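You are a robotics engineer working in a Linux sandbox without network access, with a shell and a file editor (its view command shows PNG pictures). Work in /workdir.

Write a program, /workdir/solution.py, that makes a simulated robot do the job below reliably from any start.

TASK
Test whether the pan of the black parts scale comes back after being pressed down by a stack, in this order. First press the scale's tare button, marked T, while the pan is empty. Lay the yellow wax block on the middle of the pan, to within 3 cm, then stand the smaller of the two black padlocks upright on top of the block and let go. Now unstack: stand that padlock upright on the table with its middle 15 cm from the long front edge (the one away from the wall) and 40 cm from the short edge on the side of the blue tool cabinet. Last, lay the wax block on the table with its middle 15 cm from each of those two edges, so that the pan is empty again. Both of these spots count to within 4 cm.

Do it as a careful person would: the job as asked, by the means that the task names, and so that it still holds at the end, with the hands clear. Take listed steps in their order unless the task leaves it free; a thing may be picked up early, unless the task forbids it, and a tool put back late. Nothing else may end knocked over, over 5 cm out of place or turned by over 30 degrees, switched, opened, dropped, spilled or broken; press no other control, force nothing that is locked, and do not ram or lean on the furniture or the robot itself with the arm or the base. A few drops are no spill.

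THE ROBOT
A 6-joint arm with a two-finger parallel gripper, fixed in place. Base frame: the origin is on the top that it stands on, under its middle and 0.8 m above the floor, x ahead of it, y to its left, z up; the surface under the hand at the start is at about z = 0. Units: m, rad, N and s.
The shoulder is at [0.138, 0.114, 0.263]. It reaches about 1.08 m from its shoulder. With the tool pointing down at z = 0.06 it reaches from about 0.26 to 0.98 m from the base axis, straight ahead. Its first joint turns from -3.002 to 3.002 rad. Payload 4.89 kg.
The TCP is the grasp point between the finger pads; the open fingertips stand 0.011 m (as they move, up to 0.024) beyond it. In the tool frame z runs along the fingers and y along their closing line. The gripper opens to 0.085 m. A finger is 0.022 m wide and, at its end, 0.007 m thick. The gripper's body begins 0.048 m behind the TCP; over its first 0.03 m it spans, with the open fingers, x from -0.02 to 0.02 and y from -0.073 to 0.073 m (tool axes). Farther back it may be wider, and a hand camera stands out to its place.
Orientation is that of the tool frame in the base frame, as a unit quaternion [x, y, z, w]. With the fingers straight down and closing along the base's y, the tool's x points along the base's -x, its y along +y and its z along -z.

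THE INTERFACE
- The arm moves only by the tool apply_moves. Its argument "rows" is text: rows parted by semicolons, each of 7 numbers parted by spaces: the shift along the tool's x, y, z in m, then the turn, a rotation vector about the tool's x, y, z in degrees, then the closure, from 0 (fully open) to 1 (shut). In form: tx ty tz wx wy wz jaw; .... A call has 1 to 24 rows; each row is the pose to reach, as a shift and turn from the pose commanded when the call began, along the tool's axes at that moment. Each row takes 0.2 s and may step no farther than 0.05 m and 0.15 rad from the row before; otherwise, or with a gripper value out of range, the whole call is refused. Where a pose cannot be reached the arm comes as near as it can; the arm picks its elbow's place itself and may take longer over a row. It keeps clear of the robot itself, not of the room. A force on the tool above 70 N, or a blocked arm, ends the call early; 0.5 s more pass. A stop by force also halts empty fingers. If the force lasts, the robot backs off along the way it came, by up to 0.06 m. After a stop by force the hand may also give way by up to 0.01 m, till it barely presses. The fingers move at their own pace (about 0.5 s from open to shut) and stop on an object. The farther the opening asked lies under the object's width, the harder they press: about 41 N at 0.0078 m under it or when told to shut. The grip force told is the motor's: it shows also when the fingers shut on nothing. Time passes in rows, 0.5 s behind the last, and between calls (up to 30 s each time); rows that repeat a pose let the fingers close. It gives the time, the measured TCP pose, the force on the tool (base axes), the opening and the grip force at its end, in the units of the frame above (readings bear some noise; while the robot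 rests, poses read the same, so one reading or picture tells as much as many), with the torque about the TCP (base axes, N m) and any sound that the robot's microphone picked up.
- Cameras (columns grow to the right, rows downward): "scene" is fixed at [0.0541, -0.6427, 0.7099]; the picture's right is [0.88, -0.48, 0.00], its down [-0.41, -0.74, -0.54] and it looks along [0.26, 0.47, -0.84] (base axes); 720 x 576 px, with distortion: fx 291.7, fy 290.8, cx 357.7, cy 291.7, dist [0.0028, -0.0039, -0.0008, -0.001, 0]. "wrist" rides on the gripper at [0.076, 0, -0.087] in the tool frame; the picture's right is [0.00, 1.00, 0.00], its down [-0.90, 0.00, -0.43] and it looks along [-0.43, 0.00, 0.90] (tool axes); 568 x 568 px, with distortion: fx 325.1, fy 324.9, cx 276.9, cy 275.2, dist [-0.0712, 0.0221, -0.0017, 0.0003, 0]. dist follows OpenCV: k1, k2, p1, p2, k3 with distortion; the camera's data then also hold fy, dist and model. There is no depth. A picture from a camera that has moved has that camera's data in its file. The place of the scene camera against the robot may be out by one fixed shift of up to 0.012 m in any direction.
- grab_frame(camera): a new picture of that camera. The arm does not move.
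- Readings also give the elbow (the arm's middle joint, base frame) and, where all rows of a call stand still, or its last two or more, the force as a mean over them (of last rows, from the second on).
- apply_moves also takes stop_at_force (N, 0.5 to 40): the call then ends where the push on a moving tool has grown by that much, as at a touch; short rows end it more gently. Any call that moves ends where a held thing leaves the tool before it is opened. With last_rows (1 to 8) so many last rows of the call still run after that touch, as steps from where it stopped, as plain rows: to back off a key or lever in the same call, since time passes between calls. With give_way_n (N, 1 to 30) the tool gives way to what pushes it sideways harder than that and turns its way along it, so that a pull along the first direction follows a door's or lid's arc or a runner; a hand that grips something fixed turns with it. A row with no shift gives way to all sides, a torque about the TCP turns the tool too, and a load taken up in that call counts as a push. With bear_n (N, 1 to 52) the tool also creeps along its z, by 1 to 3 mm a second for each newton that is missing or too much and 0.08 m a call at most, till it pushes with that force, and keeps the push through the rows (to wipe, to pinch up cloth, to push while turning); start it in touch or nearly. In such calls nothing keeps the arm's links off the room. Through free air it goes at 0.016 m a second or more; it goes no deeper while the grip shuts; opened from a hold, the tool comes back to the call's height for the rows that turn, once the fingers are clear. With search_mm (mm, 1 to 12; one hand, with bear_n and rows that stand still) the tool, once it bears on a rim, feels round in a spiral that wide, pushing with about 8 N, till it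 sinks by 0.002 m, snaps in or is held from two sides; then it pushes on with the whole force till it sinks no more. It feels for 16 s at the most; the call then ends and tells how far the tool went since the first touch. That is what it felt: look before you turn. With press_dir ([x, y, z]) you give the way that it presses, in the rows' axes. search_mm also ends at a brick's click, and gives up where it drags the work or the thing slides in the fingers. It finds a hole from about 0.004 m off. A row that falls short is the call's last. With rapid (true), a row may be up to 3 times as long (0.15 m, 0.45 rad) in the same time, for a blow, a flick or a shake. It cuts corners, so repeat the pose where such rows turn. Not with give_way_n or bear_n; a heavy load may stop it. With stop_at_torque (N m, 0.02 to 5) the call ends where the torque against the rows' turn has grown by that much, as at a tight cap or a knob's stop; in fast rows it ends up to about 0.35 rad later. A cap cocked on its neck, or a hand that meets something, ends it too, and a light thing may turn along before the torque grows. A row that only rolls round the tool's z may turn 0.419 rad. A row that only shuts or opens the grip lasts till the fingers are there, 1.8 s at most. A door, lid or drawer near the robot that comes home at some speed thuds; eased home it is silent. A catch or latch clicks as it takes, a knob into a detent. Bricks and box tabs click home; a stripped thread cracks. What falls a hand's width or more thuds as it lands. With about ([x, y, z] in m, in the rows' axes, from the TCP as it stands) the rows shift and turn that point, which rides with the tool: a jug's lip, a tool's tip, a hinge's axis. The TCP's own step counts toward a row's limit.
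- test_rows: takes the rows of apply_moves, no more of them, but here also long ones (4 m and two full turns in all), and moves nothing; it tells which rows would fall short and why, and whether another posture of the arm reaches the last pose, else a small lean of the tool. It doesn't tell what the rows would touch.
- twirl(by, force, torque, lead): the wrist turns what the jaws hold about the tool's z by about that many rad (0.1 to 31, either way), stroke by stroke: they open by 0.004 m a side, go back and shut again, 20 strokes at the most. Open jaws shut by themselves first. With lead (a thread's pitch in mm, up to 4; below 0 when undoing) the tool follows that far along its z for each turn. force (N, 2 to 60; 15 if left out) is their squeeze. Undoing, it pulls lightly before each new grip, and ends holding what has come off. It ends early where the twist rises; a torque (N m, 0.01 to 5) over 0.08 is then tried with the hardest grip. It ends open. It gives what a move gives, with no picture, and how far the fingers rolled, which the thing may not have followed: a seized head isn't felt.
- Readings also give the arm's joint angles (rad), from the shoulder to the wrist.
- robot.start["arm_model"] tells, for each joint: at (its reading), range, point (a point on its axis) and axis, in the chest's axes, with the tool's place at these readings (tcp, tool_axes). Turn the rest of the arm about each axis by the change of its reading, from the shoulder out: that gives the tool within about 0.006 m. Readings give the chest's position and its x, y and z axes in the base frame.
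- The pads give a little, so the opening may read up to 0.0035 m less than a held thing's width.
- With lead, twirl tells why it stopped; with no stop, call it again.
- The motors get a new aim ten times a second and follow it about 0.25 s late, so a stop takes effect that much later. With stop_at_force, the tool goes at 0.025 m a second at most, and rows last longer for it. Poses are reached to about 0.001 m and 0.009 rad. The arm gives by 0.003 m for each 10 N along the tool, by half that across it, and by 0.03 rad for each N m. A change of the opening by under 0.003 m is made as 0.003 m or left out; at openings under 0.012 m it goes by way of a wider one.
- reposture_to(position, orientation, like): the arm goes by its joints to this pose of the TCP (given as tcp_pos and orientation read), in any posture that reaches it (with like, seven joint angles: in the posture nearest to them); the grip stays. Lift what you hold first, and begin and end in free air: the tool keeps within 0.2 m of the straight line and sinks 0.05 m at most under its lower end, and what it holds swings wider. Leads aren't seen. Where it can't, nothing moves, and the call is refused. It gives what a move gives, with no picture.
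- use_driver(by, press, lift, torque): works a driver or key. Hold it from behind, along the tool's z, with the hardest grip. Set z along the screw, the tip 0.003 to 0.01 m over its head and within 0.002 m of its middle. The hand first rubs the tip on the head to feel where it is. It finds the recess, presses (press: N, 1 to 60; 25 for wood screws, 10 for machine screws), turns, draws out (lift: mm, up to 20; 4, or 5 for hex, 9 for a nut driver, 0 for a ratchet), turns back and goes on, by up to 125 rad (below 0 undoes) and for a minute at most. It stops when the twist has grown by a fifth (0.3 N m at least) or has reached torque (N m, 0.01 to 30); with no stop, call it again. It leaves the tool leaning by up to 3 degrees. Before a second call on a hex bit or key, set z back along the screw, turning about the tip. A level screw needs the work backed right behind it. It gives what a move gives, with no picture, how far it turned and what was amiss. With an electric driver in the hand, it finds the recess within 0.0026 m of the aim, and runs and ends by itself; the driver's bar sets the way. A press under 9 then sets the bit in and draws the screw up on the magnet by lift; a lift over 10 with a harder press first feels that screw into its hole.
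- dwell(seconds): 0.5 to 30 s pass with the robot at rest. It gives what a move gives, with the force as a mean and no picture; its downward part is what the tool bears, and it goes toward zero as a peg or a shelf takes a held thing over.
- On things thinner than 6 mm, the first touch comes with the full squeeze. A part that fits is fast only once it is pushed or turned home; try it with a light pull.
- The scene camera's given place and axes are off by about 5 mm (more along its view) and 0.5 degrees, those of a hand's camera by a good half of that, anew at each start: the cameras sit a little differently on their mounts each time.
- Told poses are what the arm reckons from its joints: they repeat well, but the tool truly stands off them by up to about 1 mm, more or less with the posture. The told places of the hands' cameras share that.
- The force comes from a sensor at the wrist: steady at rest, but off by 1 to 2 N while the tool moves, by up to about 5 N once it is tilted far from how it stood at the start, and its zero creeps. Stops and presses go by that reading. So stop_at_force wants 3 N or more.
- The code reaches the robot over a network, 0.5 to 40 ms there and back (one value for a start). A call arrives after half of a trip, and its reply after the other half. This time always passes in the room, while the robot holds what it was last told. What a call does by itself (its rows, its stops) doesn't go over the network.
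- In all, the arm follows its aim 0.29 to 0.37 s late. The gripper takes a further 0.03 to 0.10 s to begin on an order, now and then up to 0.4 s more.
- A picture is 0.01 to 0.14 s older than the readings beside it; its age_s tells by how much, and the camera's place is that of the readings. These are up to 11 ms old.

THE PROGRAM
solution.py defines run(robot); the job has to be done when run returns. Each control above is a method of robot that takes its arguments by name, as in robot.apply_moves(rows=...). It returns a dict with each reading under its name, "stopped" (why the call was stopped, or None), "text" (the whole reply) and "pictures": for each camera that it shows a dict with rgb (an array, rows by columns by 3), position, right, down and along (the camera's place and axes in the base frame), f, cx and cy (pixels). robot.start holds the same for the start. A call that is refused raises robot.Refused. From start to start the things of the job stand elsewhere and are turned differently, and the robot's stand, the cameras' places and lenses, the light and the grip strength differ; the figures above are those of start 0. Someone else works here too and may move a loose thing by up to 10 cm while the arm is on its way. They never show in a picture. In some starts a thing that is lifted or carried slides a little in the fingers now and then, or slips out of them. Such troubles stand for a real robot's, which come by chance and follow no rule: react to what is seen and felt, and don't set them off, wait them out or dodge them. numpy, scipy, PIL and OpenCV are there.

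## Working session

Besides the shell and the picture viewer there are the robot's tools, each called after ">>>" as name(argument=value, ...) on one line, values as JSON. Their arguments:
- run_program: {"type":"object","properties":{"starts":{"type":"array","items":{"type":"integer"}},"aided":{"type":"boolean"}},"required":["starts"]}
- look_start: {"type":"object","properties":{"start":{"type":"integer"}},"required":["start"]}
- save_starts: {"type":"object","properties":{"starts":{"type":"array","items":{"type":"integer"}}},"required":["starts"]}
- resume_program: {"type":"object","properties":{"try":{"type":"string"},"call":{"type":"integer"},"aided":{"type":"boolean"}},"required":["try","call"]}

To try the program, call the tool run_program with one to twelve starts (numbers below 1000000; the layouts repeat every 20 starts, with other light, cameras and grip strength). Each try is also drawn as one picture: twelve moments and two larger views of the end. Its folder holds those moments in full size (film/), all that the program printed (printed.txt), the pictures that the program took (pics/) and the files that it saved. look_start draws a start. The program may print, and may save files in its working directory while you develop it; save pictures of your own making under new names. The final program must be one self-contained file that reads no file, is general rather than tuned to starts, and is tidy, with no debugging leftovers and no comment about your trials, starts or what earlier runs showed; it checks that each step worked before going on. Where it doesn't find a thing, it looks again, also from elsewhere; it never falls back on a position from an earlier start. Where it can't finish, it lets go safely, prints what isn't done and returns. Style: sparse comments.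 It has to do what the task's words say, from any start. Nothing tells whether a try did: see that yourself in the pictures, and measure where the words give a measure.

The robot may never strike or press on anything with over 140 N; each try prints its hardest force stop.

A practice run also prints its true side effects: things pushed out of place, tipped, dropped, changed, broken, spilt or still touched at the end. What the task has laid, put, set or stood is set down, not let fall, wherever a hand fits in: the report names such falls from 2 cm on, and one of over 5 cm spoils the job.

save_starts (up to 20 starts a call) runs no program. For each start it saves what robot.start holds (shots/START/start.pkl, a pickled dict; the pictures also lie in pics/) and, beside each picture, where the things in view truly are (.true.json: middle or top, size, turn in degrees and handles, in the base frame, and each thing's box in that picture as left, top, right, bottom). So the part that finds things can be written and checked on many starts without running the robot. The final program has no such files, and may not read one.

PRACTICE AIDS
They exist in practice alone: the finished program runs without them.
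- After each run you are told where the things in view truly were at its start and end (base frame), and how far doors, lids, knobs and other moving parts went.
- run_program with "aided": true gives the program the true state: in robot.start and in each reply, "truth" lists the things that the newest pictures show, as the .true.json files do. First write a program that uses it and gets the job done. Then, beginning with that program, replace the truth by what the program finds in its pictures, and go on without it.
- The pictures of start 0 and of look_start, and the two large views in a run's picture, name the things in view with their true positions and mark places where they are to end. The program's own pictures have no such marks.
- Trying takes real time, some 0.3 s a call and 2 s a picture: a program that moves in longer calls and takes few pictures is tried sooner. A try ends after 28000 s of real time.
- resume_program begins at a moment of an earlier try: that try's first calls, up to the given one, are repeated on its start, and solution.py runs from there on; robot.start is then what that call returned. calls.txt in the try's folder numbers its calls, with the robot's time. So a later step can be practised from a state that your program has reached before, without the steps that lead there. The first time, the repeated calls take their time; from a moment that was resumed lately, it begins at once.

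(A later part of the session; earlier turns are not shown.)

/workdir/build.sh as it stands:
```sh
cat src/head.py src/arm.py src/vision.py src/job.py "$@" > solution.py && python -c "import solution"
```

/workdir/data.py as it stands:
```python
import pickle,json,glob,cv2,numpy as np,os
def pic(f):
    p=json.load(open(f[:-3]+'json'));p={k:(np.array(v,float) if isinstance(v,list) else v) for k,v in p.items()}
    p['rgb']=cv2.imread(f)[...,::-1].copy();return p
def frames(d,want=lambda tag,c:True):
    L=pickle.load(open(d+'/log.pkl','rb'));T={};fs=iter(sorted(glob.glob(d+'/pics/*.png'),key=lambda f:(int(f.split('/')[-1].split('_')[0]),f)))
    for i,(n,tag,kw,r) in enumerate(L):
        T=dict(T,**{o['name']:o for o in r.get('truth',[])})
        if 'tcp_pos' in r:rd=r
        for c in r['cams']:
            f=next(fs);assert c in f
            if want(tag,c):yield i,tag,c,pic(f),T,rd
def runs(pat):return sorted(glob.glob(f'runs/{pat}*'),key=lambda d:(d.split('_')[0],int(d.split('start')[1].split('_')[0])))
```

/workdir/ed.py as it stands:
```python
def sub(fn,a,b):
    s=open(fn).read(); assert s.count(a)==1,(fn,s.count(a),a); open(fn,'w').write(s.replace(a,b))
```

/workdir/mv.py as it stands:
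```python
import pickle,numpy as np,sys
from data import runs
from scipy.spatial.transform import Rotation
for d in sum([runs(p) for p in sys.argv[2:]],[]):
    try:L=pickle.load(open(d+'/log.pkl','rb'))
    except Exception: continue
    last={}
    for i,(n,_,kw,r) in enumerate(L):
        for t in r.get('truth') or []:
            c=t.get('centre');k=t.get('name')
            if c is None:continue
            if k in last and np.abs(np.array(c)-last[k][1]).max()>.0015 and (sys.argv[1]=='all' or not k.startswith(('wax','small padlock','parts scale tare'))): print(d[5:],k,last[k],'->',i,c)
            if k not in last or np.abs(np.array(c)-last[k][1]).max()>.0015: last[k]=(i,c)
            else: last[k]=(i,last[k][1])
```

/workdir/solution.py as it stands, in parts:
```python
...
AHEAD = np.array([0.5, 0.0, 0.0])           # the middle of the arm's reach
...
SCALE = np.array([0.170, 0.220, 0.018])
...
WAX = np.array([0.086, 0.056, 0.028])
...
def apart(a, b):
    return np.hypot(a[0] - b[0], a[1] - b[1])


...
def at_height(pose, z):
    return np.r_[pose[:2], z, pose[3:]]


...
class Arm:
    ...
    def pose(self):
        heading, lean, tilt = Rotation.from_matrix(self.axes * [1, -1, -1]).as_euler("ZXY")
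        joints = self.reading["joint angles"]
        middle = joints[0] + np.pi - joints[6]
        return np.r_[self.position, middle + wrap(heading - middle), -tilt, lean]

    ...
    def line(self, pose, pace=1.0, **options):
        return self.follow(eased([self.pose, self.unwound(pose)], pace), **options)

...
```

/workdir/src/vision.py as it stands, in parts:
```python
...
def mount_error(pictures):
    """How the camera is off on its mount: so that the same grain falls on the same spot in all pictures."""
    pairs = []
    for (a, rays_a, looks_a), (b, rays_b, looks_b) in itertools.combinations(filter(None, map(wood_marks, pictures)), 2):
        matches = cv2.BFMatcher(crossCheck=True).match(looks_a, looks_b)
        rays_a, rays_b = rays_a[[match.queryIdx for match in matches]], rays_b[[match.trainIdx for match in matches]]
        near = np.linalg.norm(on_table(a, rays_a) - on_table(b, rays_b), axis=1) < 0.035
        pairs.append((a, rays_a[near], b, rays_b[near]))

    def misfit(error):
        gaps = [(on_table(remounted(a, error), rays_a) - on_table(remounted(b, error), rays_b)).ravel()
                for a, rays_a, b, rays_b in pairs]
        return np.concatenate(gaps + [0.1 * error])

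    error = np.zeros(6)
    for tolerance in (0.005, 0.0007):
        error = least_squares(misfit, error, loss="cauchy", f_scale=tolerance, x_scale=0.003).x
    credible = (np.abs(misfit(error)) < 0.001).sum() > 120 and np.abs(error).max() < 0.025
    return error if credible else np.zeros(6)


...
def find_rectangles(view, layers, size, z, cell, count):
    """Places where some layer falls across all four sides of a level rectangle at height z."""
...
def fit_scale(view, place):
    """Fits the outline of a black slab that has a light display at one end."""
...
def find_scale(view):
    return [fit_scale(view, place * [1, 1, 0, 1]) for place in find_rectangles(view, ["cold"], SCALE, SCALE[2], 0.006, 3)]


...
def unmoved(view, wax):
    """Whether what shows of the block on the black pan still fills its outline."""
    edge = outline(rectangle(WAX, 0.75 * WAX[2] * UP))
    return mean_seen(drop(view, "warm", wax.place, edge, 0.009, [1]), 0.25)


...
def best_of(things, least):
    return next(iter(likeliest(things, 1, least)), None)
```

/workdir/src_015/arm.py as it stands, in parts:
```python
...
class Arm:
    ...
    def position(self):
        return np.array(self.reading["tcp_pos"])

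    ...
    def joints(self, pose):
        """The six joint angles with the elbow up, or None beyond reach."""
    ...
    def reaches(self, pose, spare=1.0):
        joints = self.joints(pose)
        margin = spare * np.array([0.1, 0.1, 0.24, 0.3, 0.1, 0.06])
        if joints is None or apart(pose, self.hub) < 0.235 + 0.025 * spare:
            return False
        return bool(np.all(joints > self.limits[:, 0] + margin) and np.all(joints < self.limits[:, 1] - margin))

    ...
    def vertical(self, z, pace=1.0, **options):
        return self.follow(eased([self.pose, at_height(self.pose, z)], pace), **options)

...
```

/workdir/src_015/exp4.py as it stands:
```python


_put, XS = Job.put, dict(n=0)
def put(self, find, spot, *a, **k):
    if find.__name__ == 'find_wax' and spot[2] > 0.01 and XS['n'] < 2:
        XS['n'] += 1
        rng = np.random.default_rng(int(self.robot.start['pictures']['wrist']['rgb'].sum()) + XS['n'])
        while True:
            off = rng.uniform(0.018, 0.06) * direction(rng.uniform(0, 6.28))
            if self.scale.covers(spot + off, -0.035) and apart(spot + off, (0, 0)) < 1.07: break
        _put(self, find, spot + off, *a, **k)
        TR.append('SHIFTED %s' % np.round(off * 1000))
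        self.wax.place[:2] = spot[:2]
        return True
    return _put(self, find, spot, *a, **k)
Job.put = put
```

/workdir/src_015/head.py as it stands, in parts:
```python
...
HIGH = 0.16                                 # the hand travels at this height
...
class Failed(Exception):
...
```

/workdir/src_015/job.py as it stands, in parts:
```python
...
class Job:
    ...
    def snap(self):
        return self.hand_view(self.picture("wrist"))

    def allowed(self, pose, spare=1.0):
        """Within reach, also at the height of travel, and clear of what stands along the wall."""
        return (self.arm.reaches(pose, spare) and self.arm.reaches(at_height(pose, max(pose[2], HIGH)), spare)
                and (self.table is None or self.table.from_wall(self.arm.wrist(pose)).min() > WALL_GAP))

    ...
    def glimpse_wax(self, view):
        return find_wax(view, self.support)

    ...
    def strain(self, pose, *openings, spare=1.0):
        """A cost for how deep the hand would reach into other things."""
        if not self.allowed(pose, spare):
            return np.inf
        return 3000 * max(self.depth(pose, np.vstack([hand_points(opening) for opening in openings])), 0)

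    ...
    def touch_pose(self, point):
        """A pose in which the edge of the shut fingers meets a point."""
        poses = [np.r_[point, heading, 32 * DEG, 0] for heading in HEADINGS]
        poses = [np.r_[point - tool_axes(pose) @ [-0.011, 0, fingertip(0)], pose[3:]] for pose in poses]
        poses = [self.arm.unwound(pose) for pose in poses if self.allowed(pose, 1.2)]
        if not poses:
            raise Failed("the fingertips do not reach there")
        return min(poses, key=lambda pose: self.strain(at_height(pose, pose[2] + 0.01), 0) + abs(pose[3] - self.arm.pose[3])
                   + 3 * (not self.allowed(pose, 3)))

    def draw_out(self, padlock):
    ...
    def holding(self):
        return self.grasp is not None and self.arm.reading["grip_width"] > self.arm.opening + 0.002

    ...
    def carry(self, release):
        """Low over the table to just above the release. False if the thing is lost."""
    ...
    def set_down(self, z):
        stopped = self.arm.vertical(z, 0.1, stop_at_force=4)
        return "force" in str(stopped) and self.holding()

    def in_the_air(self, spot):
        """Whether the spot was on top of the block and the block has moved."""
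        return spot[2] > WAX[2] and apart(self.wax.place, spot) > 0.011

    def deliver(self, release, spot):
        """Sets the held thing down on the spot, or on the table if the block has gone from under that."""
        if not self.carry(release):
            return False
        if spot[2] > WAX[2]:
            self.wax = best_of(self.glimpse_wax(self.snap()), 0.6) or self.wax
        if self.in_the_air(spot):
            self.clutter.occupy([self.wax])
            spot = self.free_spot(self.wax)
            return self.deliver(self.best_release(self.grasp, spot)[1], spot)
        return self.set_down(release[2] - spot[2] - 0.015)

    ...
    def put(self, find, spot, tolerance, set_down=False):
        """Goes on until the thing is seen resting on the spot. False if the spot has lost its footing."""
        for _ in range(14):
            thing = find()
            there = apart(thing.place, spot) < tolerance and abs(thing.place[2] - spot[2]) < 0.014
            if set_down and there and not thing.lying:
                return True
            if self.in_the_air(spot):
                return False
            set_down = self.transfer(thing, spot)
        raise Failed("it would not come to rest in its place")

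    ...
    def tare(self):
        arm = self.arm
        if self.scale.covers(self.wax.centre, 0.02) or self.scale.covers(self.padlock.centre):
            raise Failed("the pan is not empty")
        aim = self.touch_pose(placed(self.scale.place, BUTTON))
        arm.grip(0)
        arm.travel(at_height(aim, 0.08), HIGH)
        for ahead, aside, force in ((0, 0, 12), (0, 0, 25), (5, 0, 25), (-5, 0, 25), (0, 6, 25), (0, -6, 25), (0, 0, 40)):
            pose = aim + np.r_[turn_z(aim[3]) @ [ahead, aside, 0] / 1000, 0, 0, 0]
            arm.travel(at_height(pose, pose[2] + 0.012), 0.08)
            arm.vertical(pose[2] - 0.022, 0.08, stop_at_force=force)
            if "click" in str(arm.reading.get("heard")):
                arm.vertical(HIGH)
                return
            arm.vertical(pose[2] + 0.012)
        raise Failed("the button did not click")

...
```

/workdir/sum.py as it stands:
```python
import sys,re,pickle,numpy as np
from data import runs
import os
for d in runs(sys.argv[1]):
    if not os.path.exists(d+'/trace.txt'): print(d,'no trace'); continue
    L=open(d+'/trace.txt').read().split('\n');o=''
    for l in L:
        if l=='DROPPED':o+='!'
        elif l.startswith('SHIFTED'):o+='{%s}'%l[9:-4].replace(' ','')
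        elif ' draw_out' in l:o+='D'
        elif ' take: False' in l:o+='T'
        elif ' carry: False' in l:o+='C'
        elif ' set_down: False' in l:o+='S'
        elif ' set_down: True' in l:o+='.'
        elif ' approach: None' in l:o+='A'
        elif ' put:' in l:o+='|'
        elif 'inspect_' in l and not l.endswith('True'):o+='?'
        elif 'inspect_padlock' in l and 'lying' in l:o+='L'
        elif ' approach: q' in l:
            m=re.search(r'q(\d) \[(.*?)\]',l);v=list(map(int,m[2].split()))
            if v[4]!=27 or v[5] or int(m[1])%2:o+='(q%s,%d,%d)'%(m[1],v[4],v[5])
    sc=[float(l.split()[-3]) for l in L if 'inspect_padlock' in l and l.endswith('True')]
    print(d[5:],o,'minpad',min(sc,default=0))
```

View /workdir/v/a.png

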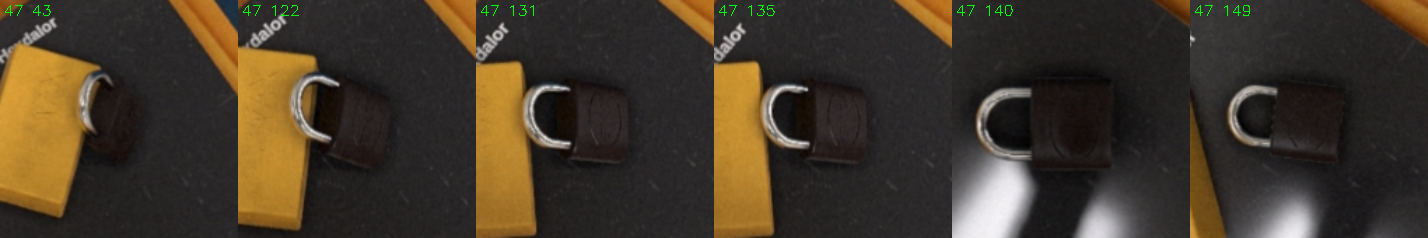

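```bash
cd /workdir && cat > /tmp/p5.py <<'EOF'
from ed import sub
J='src/job.py';V='src/vision.py'
sub(V,"edge, 0.009, [1]), 0.25)","edge, 0.009, [1]), 0.25) > 0.6")
sub(J,'''    def deliver(self, release, spot):
        """Sets the held thing down on the spot, or on the table if the block has gone from under that."""
        if not self.carry(release):
            return False
        if spot[2] > WAX[2]:
            self.wax = best_of(self.glimpse_wax(self.snap()), 0.6) or self.wax
        if self.in_the_air(spot):
''','''    def check_block(self):
        """Looks down past the load, and from a step back if the block is not where it was."""
        view, hover = self.snap(), self.arm.pose
        if unmoved(view, self.wax):
            return
        wax = best_of(self.glimpse_wax(view), 0.75)
        if not wax:
            self.arm.line(hover + np.r_[(AHEAD[:2] - hover[:2]) * 0.09 / apart(AHEAD, hover), 0, 0, 0, 0], 0.5)
            wax = best_of(self.glimpse_wax(self.snap()), 0.55)
            self.arm.line(hover, 0.5)
        self.wax = wax or self.wax

    def deliver(self, release, spot):
        """Sets the held thing down on the spot, or on the table if the block has gone from under that."""
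        if not self.carry(release):
            return False
        if spot[2] > WAX[2]:
            self.check_block()
        if not self.holding():
            return False
        if self.in_the_air(spot):
''')
sub(J,"for _ in range(14):","for _ in range(18):")
sub(V,'''    for (a, rays_a, looks_a), (b, rays_b, looks_b) in itertools.combinations(filter(None, map(wood_marks, pictures)), 2):
''','''    for (a, rays_a, looks_a), (b, rays_b, looks_b) in itertools.combinations(marked, 2):
''')
sub(V,'''    pairs = []
''','''    marked, pairs = filter(None, map(wood_marks, pictures)), []
''')
sub(V,'''    return [fit_scale(view, place * [1, 1, 0, 1]) for place in find_rectangles(view, ["cold"], SCALE, SCALE[2], 0.006, 3)]
''','''    places = find_rectangles(view, ["cold"], SCALE, SCALE[2], 0.006, 3)
    return [fit_scale(view, place * [1, 1, 0, 1]) for place in places]
''')
sub(J,'''        return min(poses, key=lambda pose: self.strain(at_height(pose, pose[2] + 0.01), 0) + abs(pose[3] - self.arm.pose[3])
                   + 3 * (not self.allowed(pose, 3)))
''','''        return min(poses, key=lambda pose: self.strain(at_height(pose, pose[2] + 0.01), 0)
                   + abs(pose[3] - self.arm.pose[3]) + 3 * (not self.allowed(pose, 3)))
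''')
sub(J,'''        for ahead, aside, force in ((0, 0, 12), (0, 0, 25), (5, 0, 25), (-5, 0, 25), (0, 6, 25), (0, -6, 25), (0, 0, 40)):
''','''        presses = (0, 0, 12), (0, 0, 25), (5, 0, 25), (-5, 0, 25), (0, 6, 25), (0, -6, 25), (0, 0, 40)
        for ahead, aside, force in presses:
''')
EOF
PYTHONPATH=. python /tmp/p5.py; sh build.sh; awk 'length>120' solution.py; sed -n '/def best_release/,$p' src/job.py | sed -n '20,260p'
```

```text
        for cost, grasp in grasps(thing):
            if cost >= least:
                break
            cost += self.strain(grasp.pose, grasp.opening, grasp.width)
            cost += sum(25 for pose in self.missed
                        if apart(pose, grasp.pose) < 0.02 and abs(np.sin(pose[3] - grasp.pose[3])) < 0.3)
            if cost < least:
                extra, release = self.best_release(grasp, spot)
                if cost + extra < least:
                    best, least = (grasp, release), cost + extra
        if best is None:
            raise Failed("the thing lies where the hand cannot take it")
        return best

    def approach(self, thing, spot):
        """Hovers over the thing until it is seen where the hand is aimed. None if it has gone."""
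        for _ in range(5):
            grasp, release = self.plan(thing, spot)
            self.arm.travel(at_height(grasp.pose, grasp.pose[2] + 0.06),
                            HIGH if apart(grasp.pose, self.arm.pose) > 0.02
                            or abs(wrap(grasp.pose[3] - self.arm.pose[3])) > 0.3 else 0)
            view = self.snap()
            if not view.shows(thing.centre, 0.012):
                return grasp, release
            if thing.size is WAX:
                seen = best_of(self.glimpse_wax(view), 0.6)
            else:
                seen = best_of([fit_padlock([view], thing)], 0.3 * thing.score)
            if not seen:
                return None
            still = apart(seen.place, thing.place) < 0.004 and abs(np.sin(seen.place[3] - thing.place[3])) < 0.12
            if still:
                return grasp, release
            thing.place = seen.place
        return None

    def holding(self):
        return self.grasp is not None and self.arm.reading["grip_width"] > self.arm.opening + 0.002

    def take(self, grasp):
        arm = self.arm
        arm.grip(grasp.opening)
        if arm.line(grasp.pose, stop_at_force=6):
            if arm.position[2] > grasp.pose[2] + 0.007:
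                return False
            arm.vertical(arm.position[2] + 0.003)
        width = arm.grip(max(grasp.width - 0.009, 0))
        if not arm.opening + 0.002 < width < grasp.width + 0.003:
            return False
        self.grasp = grasp
        return True

    def low_path(self, start, end):
        """Poses along the safest route; the wrist does most of its turning where the arm is not stretched."""
        arm, clutter = self.arm, self.clutter
        radius, to_button = clutter.distance(arm.hub), clutter.distance(placed(self.scale.place, BUTTON))
        farthest = max(apart(start, arm.hub), apart(end, arm.hub), 0.85)
        barred = (radius < 0.36) | (radius > farthest) | (self.table.from_wall(clutter.points) < WALL_GAP + 0.04)
        way = clutter.route(start, end, 30 * barred + 20 * np.exp(-to_button / 0.03))
        x, y = (way - arm.hub[:2]).T
        swing = np.arctan2(y, x) - np.arctan2(arm.side, np.hypot(x, y))
        swing -= swing[0]
        share = np.cumsum(ramp(np.hypot(x, y), 0.85, 0.7) + 0.02)
        share = ramp(share, share[0], share[-1])
        path = start + share[:, None] * (end - start)
        path[:, :2], path[:, 4] = way, start[4]
        path[:, 3] += swing - share * swing[-1]
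        return np.r_[path, np.linspace(path[-1], end, 8)]

    def carry(self, release):
        """Low over the table to just above the release. False if the thing is lost."""
        arm, grasp = self.arm, self.grasp
        start, end = arm.pose, arm.unwound(release)
        path = self.low_path(start, end)
        if arm.passable(path):
            load = grasp.held + grid(*[(-1, 0, 1)] * 3) * [0.04, 0.04, grasp.thing.size[2] / 2] @ tool_axes(grasp.pose)
            points = np.r_[hand_points(grasp.opening), load]
            heights = ndimage.maximum_filter1d([pose[2] + self.depth(pose, points) + 0.025 for pose in path], 7)
            path[:, 2] = ndimage.uniform_filter1d(np.maximum(heights, 0.075), 5)
            poses = legs([start, path[0]]) + eased(path, 0.5)
        else:
            poses = arm.way(at_height(end, HIGH), HIGH)
        stopped = arm.follow(poses + legs([poses[-1], at_height(end, end[2] + 0.016)]))
        return not stopped and self.holding()

    def set_down(self, z):
        stopped = self.arm.vertical(z, 0.1, stop_at_force=4)
        return "force" in str(stopped) and self.holding()

    def in_the_air(self, spot):
        """Whether the spot was on top of the block and the block has moved."""
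        return spot[2] > WAX[2] and apart(self.wax.place, spot) > 0.011

    def check_block(self):
        """Looks down past the load, and from a step back if the block is not where it was."""
        view, hover = self.snap(), self.arm.pose
        if unmoved(view, self.wax):
            return
        wax = best_of(self.glimpse_wax(view), 0.75)
        if not wax:
            self.arm.line(hover + np.r_[(AHEAD[:2] - hover[:2]) * 0.09 / apart(AHEAD, hover), 0, 0, 0, 0], 0.5)
            wax = best_of(self.glimpse_wax(self.snap()), 0.55)
            self.arm.line(hover, 0.5)
        self.wax = wax or self.wax

    def deliver(self, release, spot):
        """Sets the held thing down on the spot, or on the table if the block has gone from under that."""
        if not self.carry(release):
            return False
        if spot[2] > WAX[2]:
            self.check_block()
        if not self.holding():
            return False
        if self.in_the_air(spot):
            self.clutter.occupy([self.wax])
            spot = self.free_spot(self.wax)
            return self.deliver(self.best_release(self.grasp, spot)[1], spot)
        return self.set_down(release[2] - spot[2] - 0.015)

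    def let_go(self, opening):
        self.arm.grip(opening)
        self.grasp = None
        self.arm.vertical(HIGH)

    def transfer(self, thing, spot):
        """One go at bringing a thing to the spot, or at standing it up first. True if it was set down."""
        self.clutter.occupy(other for other in (self.wax, self.padlock) if other is not thing)
        if thing.lying:
            spot = self.free_spot(thing)
        aim = self.approach(thing, spot)
        if not aim:
            return False
        grasp, release = aim
        hemmed_in = self.strain(grasp.pose, grasp.opening + 0.004) or any(
            apart(pose, grasp.pose) < 0.02 for pose in self.missed)
        self.drew_out = thing.stance in (FLAT, PROPPED) and hemmed_in and not self.drew_out
        if self.drew_out:
            self.draw_out(thing)
            return False
        if not self.take(grasp):
            self.missed.append(grasp.pose)
            self.let_go(grasp.opening)
            return False
        done = self.deliver(release, spot)
        centre = self.arm.position + self.arm.axes @ grasp.held
        thing.place = np.r_[centre[:2], done * max(centre[2] - thing.size[2] / 2, 0), thing.place[3]]
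        self.let_go(grasp.opening)
        return done

    def put(self, find, spot, tolerance, set_down=False):
        """Goes on until the thing is seen resting on the spot. False if the spot has lost its footing."""
        for _ in range(18):
            thing = find()
            there = apart(thing.place, spot) < tolerance and abs(thing.place[2] - spot[2]) < 0.014
            if set_down and there and not thing.lying:
                return True
            if self.in_the_air(spot):
                return False
            set_down = self.transfer(thing, spot)
        raise Failed("it would not come to rest in its place")

    def make_safe(self):
        if self.holding():
            self.set_down(0.015)
        self.let_go(self.grasp.opening if self.grasp else self.arm.opening)

    # the steps

    def tare(self):
        arm = self.arm
        if self.scale.covers(self.wax.centre, 0.02) or self.scale.covers(self.padlock.centre):
            raise Failed("the pan is not empty")
        aim = self.touch_pose(placed(self.scale.place, BUTTON))
        arm.grip(0)
        arm.travel(at_height(aim, 0.08), HIGH)
        presses = (0, 0, 12), (0, 0, 25), (5, 0, 25), (-5, 0, 25), (0, 6, 25), (0, -6, 25), (0, 0, 40)
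        for ahead, aside, force in presses:
            pose = aim + np.r_[turn_z(aim[3]) @ [ahead, aside, 0] / 1000, 0, 0, 0]
            arm.travel(at_height(pose, pose[2] + 0.012), 0.08)
            arm.vertical(pose[2] - 0.022, 0.08, stop_at_force=force)
            if "click" in str(arm.reading.get("heard")):
                arm.vertical(HIGH)
                return
            arm.vertical(pose[2] + 0.012)
        raise Failed("the button did not click")

    def stack(self):
        pan = placed(self.scale.place, PAN)
        for _ in range(4):
            self.put(self.find_wax, pan, 0.016)
            if self.put(self.find_padlock, self.wax.place[:3] + WAX[2] * UP, 0.018):
                self.wax = best_of(self.glimpse_wax(self.snap()), 0.6) or self.find_wax()
                if apart(self.wax.place, pan) < 0.025:
                    return
            if self.scale.covers(self.padlock.centre, 0.03):
                self.put(self.find_padlock, self.free_spot(self.padlock), 0.04)
        raise Failed("the block did not stay on the middle of the pan")

    def unstack(self):
        for set_down in (False, True):
            self.put(self.find_padlock, self.table.point(*PADLOCK_SPOT), 0.02 + 0.008 * set_down, set_down)
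            self.put(self.find_wax, self.table.point(*WAX_SPOT), 0.02 + 0.008 * set_down, set_down)


def run(robot):
    job = Job(robot)
    steps = [("find the things", job.explore), ("press the tare button", job.tare),
             ("stack the block and the padlock on the pan", job.stack), ("unstack them onto their spots", job.unstack)]
    for index, (_, step) in enumerate(steps):
        try:
            step()
        except (Failed, robot.Refused) as trouble:
            print(f"Not done: {'; '.join(name for name, _ in steps[index:])}. Reason: {trouble}.")
            job.make_safe()
            return
    print("Done.")
```

```bash
cd /workdir && cat > /tmp/p6.py <<'EOF'
from ed import sub
J='src/job.py'
sub(J,"        done = self.deliver(release, spot)\n","        done = self.deliver(release, spot) or (self.holding() and self.set_down())\n")
sub(J,'''    def set_down(self, z):
''','''    def set_down(self, z=0.015):
        """Lowers the load until it touches, to this height at most."""
''')
sub(J,"            self.set_down(0.015)\n","            self.set_down()\n")
sub(J,'''        self.grasp = None
        self.arm.vertical(HIGH)
''','''        self.grasp = None
        self.arm.vertical(max(HIGH, self.arm.position[2]))
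''')
sub('src/arm.py','''        joints = self.joints(pose)
        middle = joints[0] + np.pi - joints[5]
''','''        joints = self.joints(pose)
        if joints is None:
            raise Failed("the arm does not reach where it is needed")
        middle = joints[0] + np.pi - joints[5]
''')
EOF
PYTHONPATH=. python /tmp/p6.py; sh build.sh src/exp4.py src/trace.py
```

```text
(no output)
```

>>> run_program(starts=[47,35,56,18], aided=true)

```text
start 47: the program ran to its end; ended at 414 s after 216 calls; force stops 0; side effects: none; picture: runs/016_start47/film.png
truly, at the start (base frame, m): wax block middle [0.632, -0.563, 0.014], turned -1.0 degrees; parts scale pan top [0.989, -0.369, 0.018], turned -45.0 degrees; small padlock middle [0.444, 0.045, 0.017], turned -170.0 degrees; wooden table top top [0.442, 0.018, 0.0], turned -45.0 degrees; big padlock shackle middle [0.634, -0.121, 0.052], slid to 0.0001 (shut 0.0, open 0.011); big padlock middle [0.635, -0.122, 0.019], turned -37.0 degrees; twenty-four millimetre spanner middle [0.467, -0.19, 0.005], turned 136.0 degrees; small padlock shackle middle [0.444, 0.045, 0.044], slid to 0.0001 (shut 0.0, open 0.008); large lock nut middle [0.619, -0.307, 0.013], turned -45.0 degrees; washer middle [0.784, -0.243, 0.015], turned -45.0 degrees; bolt middle [0.818, -0.22, 0.023], turned -35.0 degrees; steel parts dish middle [0.806, -0.24, 0.021], turned -45.0 degrees; small lock nut middle [0.679, -0.367, 0.012], turned -45.0 degrees; nut middle [0.813, -0.264, 0.018], turned -45.0 degrees; seventeen millimetre spanner middle [0.434, 0.162, 0.003], turned -64.0 degrees; nineteen millimetre spanner middle [0.525, 0.189, 0.004], turned -95.0 degrees
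truly, at the end (base frame, m): parts scale tare button middle [0.954, -0.481, 0.019], slid to -0.0 (shut 0.0, open 0.002); wax block middle [0.687, -0.629, 0.014], turned 0.0 degrees; parts scale pan top [0.989, -0.369, 0.018], turned -45.0 degrees; small padlock middle [0.51, -0.452, 0.017], turned -175.0 degrees; wooden table top top [0.442, 0.018, 0.0], turned -45.0 degrees; small padlock shackle middle [0.51, -0.452, 0.044], slid to 0.0001 (shut 0.0, open 0.008); wing nut middle [0.739, -0.428, 0.018], turned -45.0 degrees; small lock nut middle [0.679, -0.367, 0.012], turned -45.0 degrees; parts scale middle [0.976, -0.381, 0.009], turned -45.0 degrees; steel parts dish middle [0.806, -0.24, 0.021], turned -45.0 degrees
truly, parts that move: big padlock shackle slides from 0 (shut) to 11 (open) mm: 0.1 at the start, 0.1 to 0.1 on the way, 0.1 at the end; small padlock shackle slides from 0 (shut) to 8 (open) mm: 0.1 at the start, 0.1 to 0.1 on the way, 0.1 at the end; blue padlock shackle slides from 0 (shut) to 9 (open) mm: 0.1 at the start, 0.1 to 0.1 on the way, 0.1 at the end; hasp turns from 0 (shut) to 175 (open) degrees: 0 at the start, 0 to 0 on the way, 0 at the end; green padlock shackle slides from 0 (shut) to 8 (open) mm: 0.1 at the start, 0.1 to 0.1 on the way, 0.1 at the end; parts scale tare button slides from 0 (shut) to 2 (open) mm: -0 at the start, -0 to -0 on the way, -0 at the end; bench lamp switch slides from 0 (shut) to 2 (open) mm: -0 at the start, -0 to -0 on the way, -0 at the end
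Done.

start 35: the program ran to its end; ended at 447 s after 223 calls; force stops 0; side effects: none; picture: runs/016_start35/film.png
truly, at the start (base frame, m): parts scale tare button middle [0.919, -0.517, 0.019], slid to -0.0 (shut 0.0, open 0.002); wax block middle [0.492, -0.665, 0.014], turned -11.0 degrees; parts scale pan top [0.953, -0.404, 0.018], turned -45.0 degrees; small padlock middle [0.408, 0.01, 0.017], turned -170.0 degrees; wooden table top top [0.407, -0.018, 0.0], turned -45.0 degrees; big padlock shackle middle [0.599, -0.156, 0.052], slid to 0.0001 (shut 0.0, open 0.011); big padlock middle [0.599, -0.157, 0.019], turned -37.0 degrees; small padlock shackle middle [0.409, 0.01, 0.044], slid to 0.0001 (shut 0.0, open 0.008); nineteen millimetre spanner middle [0.489, 0.153, 0.004], turned -95.0 degrees; seventeen millimetre spanner middle [0.399, 0.126, 0.003], turned -64.0 degrees; bolt middle [0.782, -0.256, 0.023], turned -35.0 degrees; twenty-four millimetre spanner middle [0.432, -0.225, 0.005], turned 136.0 degrees; washer middle [0.748, -0.278, 0.015], turned -45.0 degrees; bench lamp plug middle [0.911, 0.204, 0.1], turned -45.0 degrees; steel parts dish middle [0.771, -0.275, 0.021], turned -45.0 degrees; nut middle [0.778, -0.3, 0.018], turned -45.0 degrees
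truly, at the end (base frame, m): parts scale tare button middle [0.919, -0.517, 0.019], slid to -0.0 (shut 0.0, open 0.002); wax block middle [0.651, -0.666, 0.014], turned -5.0 degrees; parts scale pan top [0.953, -0.404, 0.018], turned -45.0 degrees; small padlock middle [0.474, -0.49, 0.017], turned 0.0 degrees; wooden table top top [0.407, -0.018, 0.0], turned -45.0 degrees; small padlock shackle middle [0.473, -0.491, 0.044], slid to 0.0001 (shut 0.0, open 0.008); wing nut middle [0.704, -0.463, 0.018], turned -45.0 degrees; small lock nut middle [0.644, -0.403, 0.012], turned -45.0 degrees; nut middle [0.778, -0.3, 0.018], turned -45.0 degrees; parts scale middle [0.941, -0.417, 0.009], turned -45.0 degrees; steel parts dish middle [0.771, -0.275, 0.021], turned -45.0 degrees
truly, parts that move: parts scale tare button slides from 0 (shut) to 2 (open) mm: -0 at the start, -0 to 1.7 on the way, -0 at the end; big padlock shackle slides from 0 (shut) to 11 (open) mm: 0.1 at the start, 0.1 to 0.1 on the way, 0.1 at the end; small padlock shackle slides from 0 (shut) to 8 (open) mm: 0.1 at the start, 0.1 to 0.1 on the way, 0.1 at the end; blue padlock shackle slides from 0 (shut) to 9 (open) mm: 0.1 at the start, 0.1 to 0.1 on the way, 0.1 at the end; bench lamp switch slides from 0 (shut) to 2 (open) mm: -0 at the start, -0 to -0 on the way, -0 at the end
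Done.

start 56: the program ran to its end; ended at 642 s after 327 calls; force stops 0; side effects: none; picture: runs/016_start56/film.png
truly, at the start (base frame, m): parts scale tare button middle [0.954, -0.481, 0.019], slid to -0.0 (shut 0.0, open 0.002); wax block middle [0.571, -0.443, 0.014], turned -119.0 degrees; parts scale pan top [0.989, -0.369, 0.018], turned -45.0 degrees; small padlock middle [0.444, 0.045, 0.017], turned -170.0 degrees; wooden table top top [0.442, 0.018, 0.0], turned -45.0 degrees; twenty-four millimetre spanner middle [0.467, -0.19, 0.005], turned 136.0 degrees; large lock nut middle [0.619, -0.307, 0.013], turned -45.0 degrees; small lock nut middle [0.679, -0.367, 0.012], turned -45.0 degrees; big padlock shackle middle [0.634, -0.121, 0.052], slid to 0.0001 (shut 0.0, open 0.011); wing nut middle [0.739, -0.428, 0.018], turned -45.0 degrees; big padlock middle [0.635, -0.122, 0.019], turned -37.0 degrees
truly, at the end (base frame, m): parts scale tare button middle [0.954, -0.481, 0.019], slid to -0.0 (shut 0.0, open 0.002); wax block middle [0.688, -0.629, 0.014], turned 175.0 degrees; small padlock middle [0.511, -0.453, 0.017], turned 20.0 degrees; wooden table top top [0.442, 0.018, 0.0], turned -45.0 degrees; small padlock shackle middle [0.51, -0.453, 0.044], slid to 0.0001 (shut 0.0, open 0.008); wing nut middle [0.739, -0.428, 0.018], turned -45.0 degrees; small lock nut middle [0.679, -0.367, 0.012], turned -45.0 degrees; large lock nut middle [0.619, -0.307, 0.013], turned -45.0 degrees; nut middle [0.813, -0.264, 0.018], turned -45.0 degrees; parts scale middle [0.976, -0.381, 0.009], turned -45.0 degrees; washer middle [0.784, -0.243, 0.015], turned -45.0 degrees; steel parts dish middle [0.806, -0.24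, 0.021], turned -45.0 degrees
truly, parts that move: parts scale tare button slides from 0 (shut) to 2 (open) mm: -0 at the start, -0 to 1.6 on the way, -0 at the end; big padlock shackle slides from 0 (shut) to 11 (open) mm: 0.1 at the start, 0.1 to 0.1 on the way, 0.1 at the end; small padlock shackle slides from 0 (shut) to 8 (open) mm: 0.1 at the start, 0.1 to 0.1 on the way, 0.1 at the end; blue padlock shackle slides from 0 (shut) to 9 (open) mm: 0.1 at the start, 0.1 to 0.1 on the way, 0.1 at the end; hasp turns from 0 (shut) to 175 (open) degrees: 0 at the start, 0 to 0 on the way, 0 at the end; bench lamp switch slides from 0 (shut) to 2 (open) mm: -0 at the start, -0 to -0 on the way, -0 at the end; small padlock cylinder turns from 0 (shut) to 75 (open) degrees: -0 at the start, -0 to -0 on the way, -0 at the end
Done.

start 18: the program ran to its end; ended at 545 s after 285 calls; force stops 0; side effects: none; picture: runs/016_start18/film.png
truly, at the start (base frame, m): parts scale tare button middle [0.883, -0.41, 0.019], slid to -0.0 (shut 0.0, open 0.002); wax block middle [0.465, -0.46, 0.014], turned -72.0 degrees; parts scale pan top [0.918, -0.298, 0.018], turned -45.0 degrees; small padlock middle [0.373, 0.116, 0.017], turned -170.0 degrees; wooden table top top [0.371, 0.089, 0.0], turned -45.0 degrees; large lock nut middle [0.548, -0.237, 0.013], turned -45.0 degrees; big padlock shackle middle [0.563, -0.05, 0.052], slid to 0.0001 (shut 0.0, open 0.011); small lock nut middle [0.608, -0.297, 0.012], turned -45.0 degrees; big padlock middle [0.564, -0.051, 0.019], turned -37.0 degrees; washer middle [0.713, -0.172, 0.015], turned -45.0 degrees; nut middle [0.743, -0.193, 0.018], turned -45.0 degrees; wing nut middle [0.668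, -0.357, 0.018], turned -45.0 degrees; steel parts dish middle [0.735, -0.169, 0.021], turned -45.0 degrees; bolt middle [0.747, -0.15, 0.023], turned -35.0 degrees; twenty-four millimetre spanner middle [0.397, -0.119, 0.005], turned 136.0 degrees; small padlock shackle middle [0.374, 0.116, 0.044], slid to 0.0001 (shut 0.0, open 0.008)
truly, at the end (base frame, m): wax block middle [0.618, -0.558, 0.014], turned 50.0 degrees; parts scale pan top [0.918, -0.298, 0.018], turned -45.0 degrees; small padlock middle [0.441, -0.383, 0.017], turned 10.0 degrees; wooden table top top [0.371, 0.089, 0.0], turned -45.0 degrees; wing nut middle [0.668, -0.357, 0.018], turned -45.0 degrees; small padlock shackle middle [0.44, -0.383, 0.044], slid to 0.0001 (shut 0.0, open 0.008); small lock nut middle [0.608, -0.297, 0.012], turned -45.0 degrees; large lock nut middle [0.548, -0.237, 0.013], turned -45.0 degrees; parts scale middle [0.905, -0.311, 0.009], turned -45.0 degrees
truly, parts that move: parts scale tare button slides from 0 (shut) to 2 (open) mm: -0 at the start, -0 to 1.4 on the way, -0 at the end; big padlock shackle slides from 0 (shut) to 11 (open) mm: 0.1 at the start, 0.1 to 0.1 on the way, 0.1 at the end; small padlock shackle slides from 0 (shut) to 8 (open) mm: 0.1 at the start, 0.1 to 0.1 on the way, 0.1 at the end; blue padlock shackle slides from 0 (shut) to 9 (open) mm: 0.1 at the start, 0.1 to 0.1 on the way, 0.1 at the end; bench lamp switch slides from 0 (shut) to 2 (open) mm: -0 at the start, -0 to -0 on the way, -0 at the end; small padlock cylinder turns from 0 (shut) to 75 (open) degrees: -0 at the start, -0 to -0 on the way, -0 at the end
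Done.
```

```bash
cd /workdir && python sum.py 016; python mv.py other 016; for s in 47 35 56 18; do echo $s; grep -A3 'carry: True' runs/016_start$s/trace.txt | awk '/carry: True/{f=1;next} f&&/glimpse_wax/{print substr($0,1,58);next} {f=0}'; done; sh build.sh; cp -r src src_017; cp solution.py final_017.py; grep -n 'pickle\|truth\|open(\|imwrite\|print' solution.py; ls runs/016_start18 runs/016_start18/film; head -20 runs/016_start18/calls.txt | cut -c1-220
```

```text
016_start18 .{-33.-4.}|CL|.{19.50.}|L(q2,52,0).CL|.|L(q2,52,0)..|C(q2,33,0)C(q2,33,0).|.||| minpad 0.89
016_start35 .{40.36.}|(q2,27,-4).|.{-19.-22.}|.|.|.|.|.||| minpad 1.09
016_start47 .{-40.27.}|.|.{-20.14.}|.|.|.|.|.||| minpad 1.15
016_start56 (q2,33,0)T(q0,33,0).{10.-16.}|.|(q0,33,0).{-0.-35.}|CL.LCL.L(q2,52,0)CL(q2,52,0)..|(q0,33,0).|.|C.|.||| minpad 0.84
47
 77 p29 t154 glimpse_wax: [ 923 -455    9  -47] 0.06 | [10
 79 p30 t156 glimpse_wax: [ 949 -342   18    1] 0.98 | [ 8
121 p41 t243 glimpse_wax: [1066 -320    9  -39] 0.14 | [10
123 p42 t246 glimpse_wax: [ 968 -354   18    0] 0.98 | [10
35
 80 p30 t163 glimpse_wax: [ 991 -368   18    6] 1.00 | [10
123 p41 t255 glimpse_wax: [1066 -360    0  -44] 0.17 | [10
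125 p42 t257 glimpse_wax: [ 933 -425   18    5] 1.00 | [ 9
56
 86 p31 t168 glimpse_wax: [ 998 -383   18   10] 0.87 | [ 9
218 p66 t436 glimpse_wax: [1090 -316    9  -46] 0.06 | [10
220 p67 t438 glimpse_wax: [ 988 -400   18   10] 0.99 | [10
18
 78 p30 t149 glimpse_wax: [ 874 -342   18 -134] 0.20 | [ 8
 80 p31 t151 glimpse_wax: [ 884 -303   18  -69] 1.00 | [ 8
135 p46 t262 glimpse_wax: [ 854 -458    0  -43] 0.49 | [ 8
137 p47 t264 glimpse_wax: [ 937 -245   18 -130] 1.00 | [ 8
1404:            print(f"Not done: {'; '.join(name for name, _ in steps[index:])}. Reason: {trouble}.")
1407:    print("Done.")
runs/016_start18:
calls.txt
film
film.png
log.pkl
pics
printed.txt
solution.py
trace.txt
world.pkl

runs/016_start18/film:
00_0s.png
01_26s.png
02_58s.png
03_80s.png
04_110s.png
05_149s.png
06_190s.png
07_247s.png
08_308s.png
09_372s.png
10_463s.png
11_545s.png
1 5.4 s apply_moves
2 6.6 s apply_moves
3 6.7 s grab_frame
4 9.3 s apply_moves
5 9.3 s grab_frame
6 11.9 s apply_moves
7 11.9 s grab_frame
8 14.5 s apply_moves
9 14.5 s grab_frame
10 16.3 s apply_moves
11 16.3 s grab_frame
12 16.3 s grab_frame
13 18.8 s apply_moves
14 18.8 s grab_frame
15 21.1 s apply_moves
16 21.1 s grab_frame
17 26.4 s apply_moves
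18 26.5 s grab_frame
19 28.8 s apply_moves
20 28.8 s grab_frame
```

```bash
cd /workdir && sh build.sh && cmp solution.py final_017.py && wc -l solution.py && tail -4 solution.py
```

```text
1407 solution.py
            print(f"Not done: {'; '.join(name for name, _ in steps[index:])}. Reason: {trouble}.")
            job.make_safe()
            return
    print("Done.")
```

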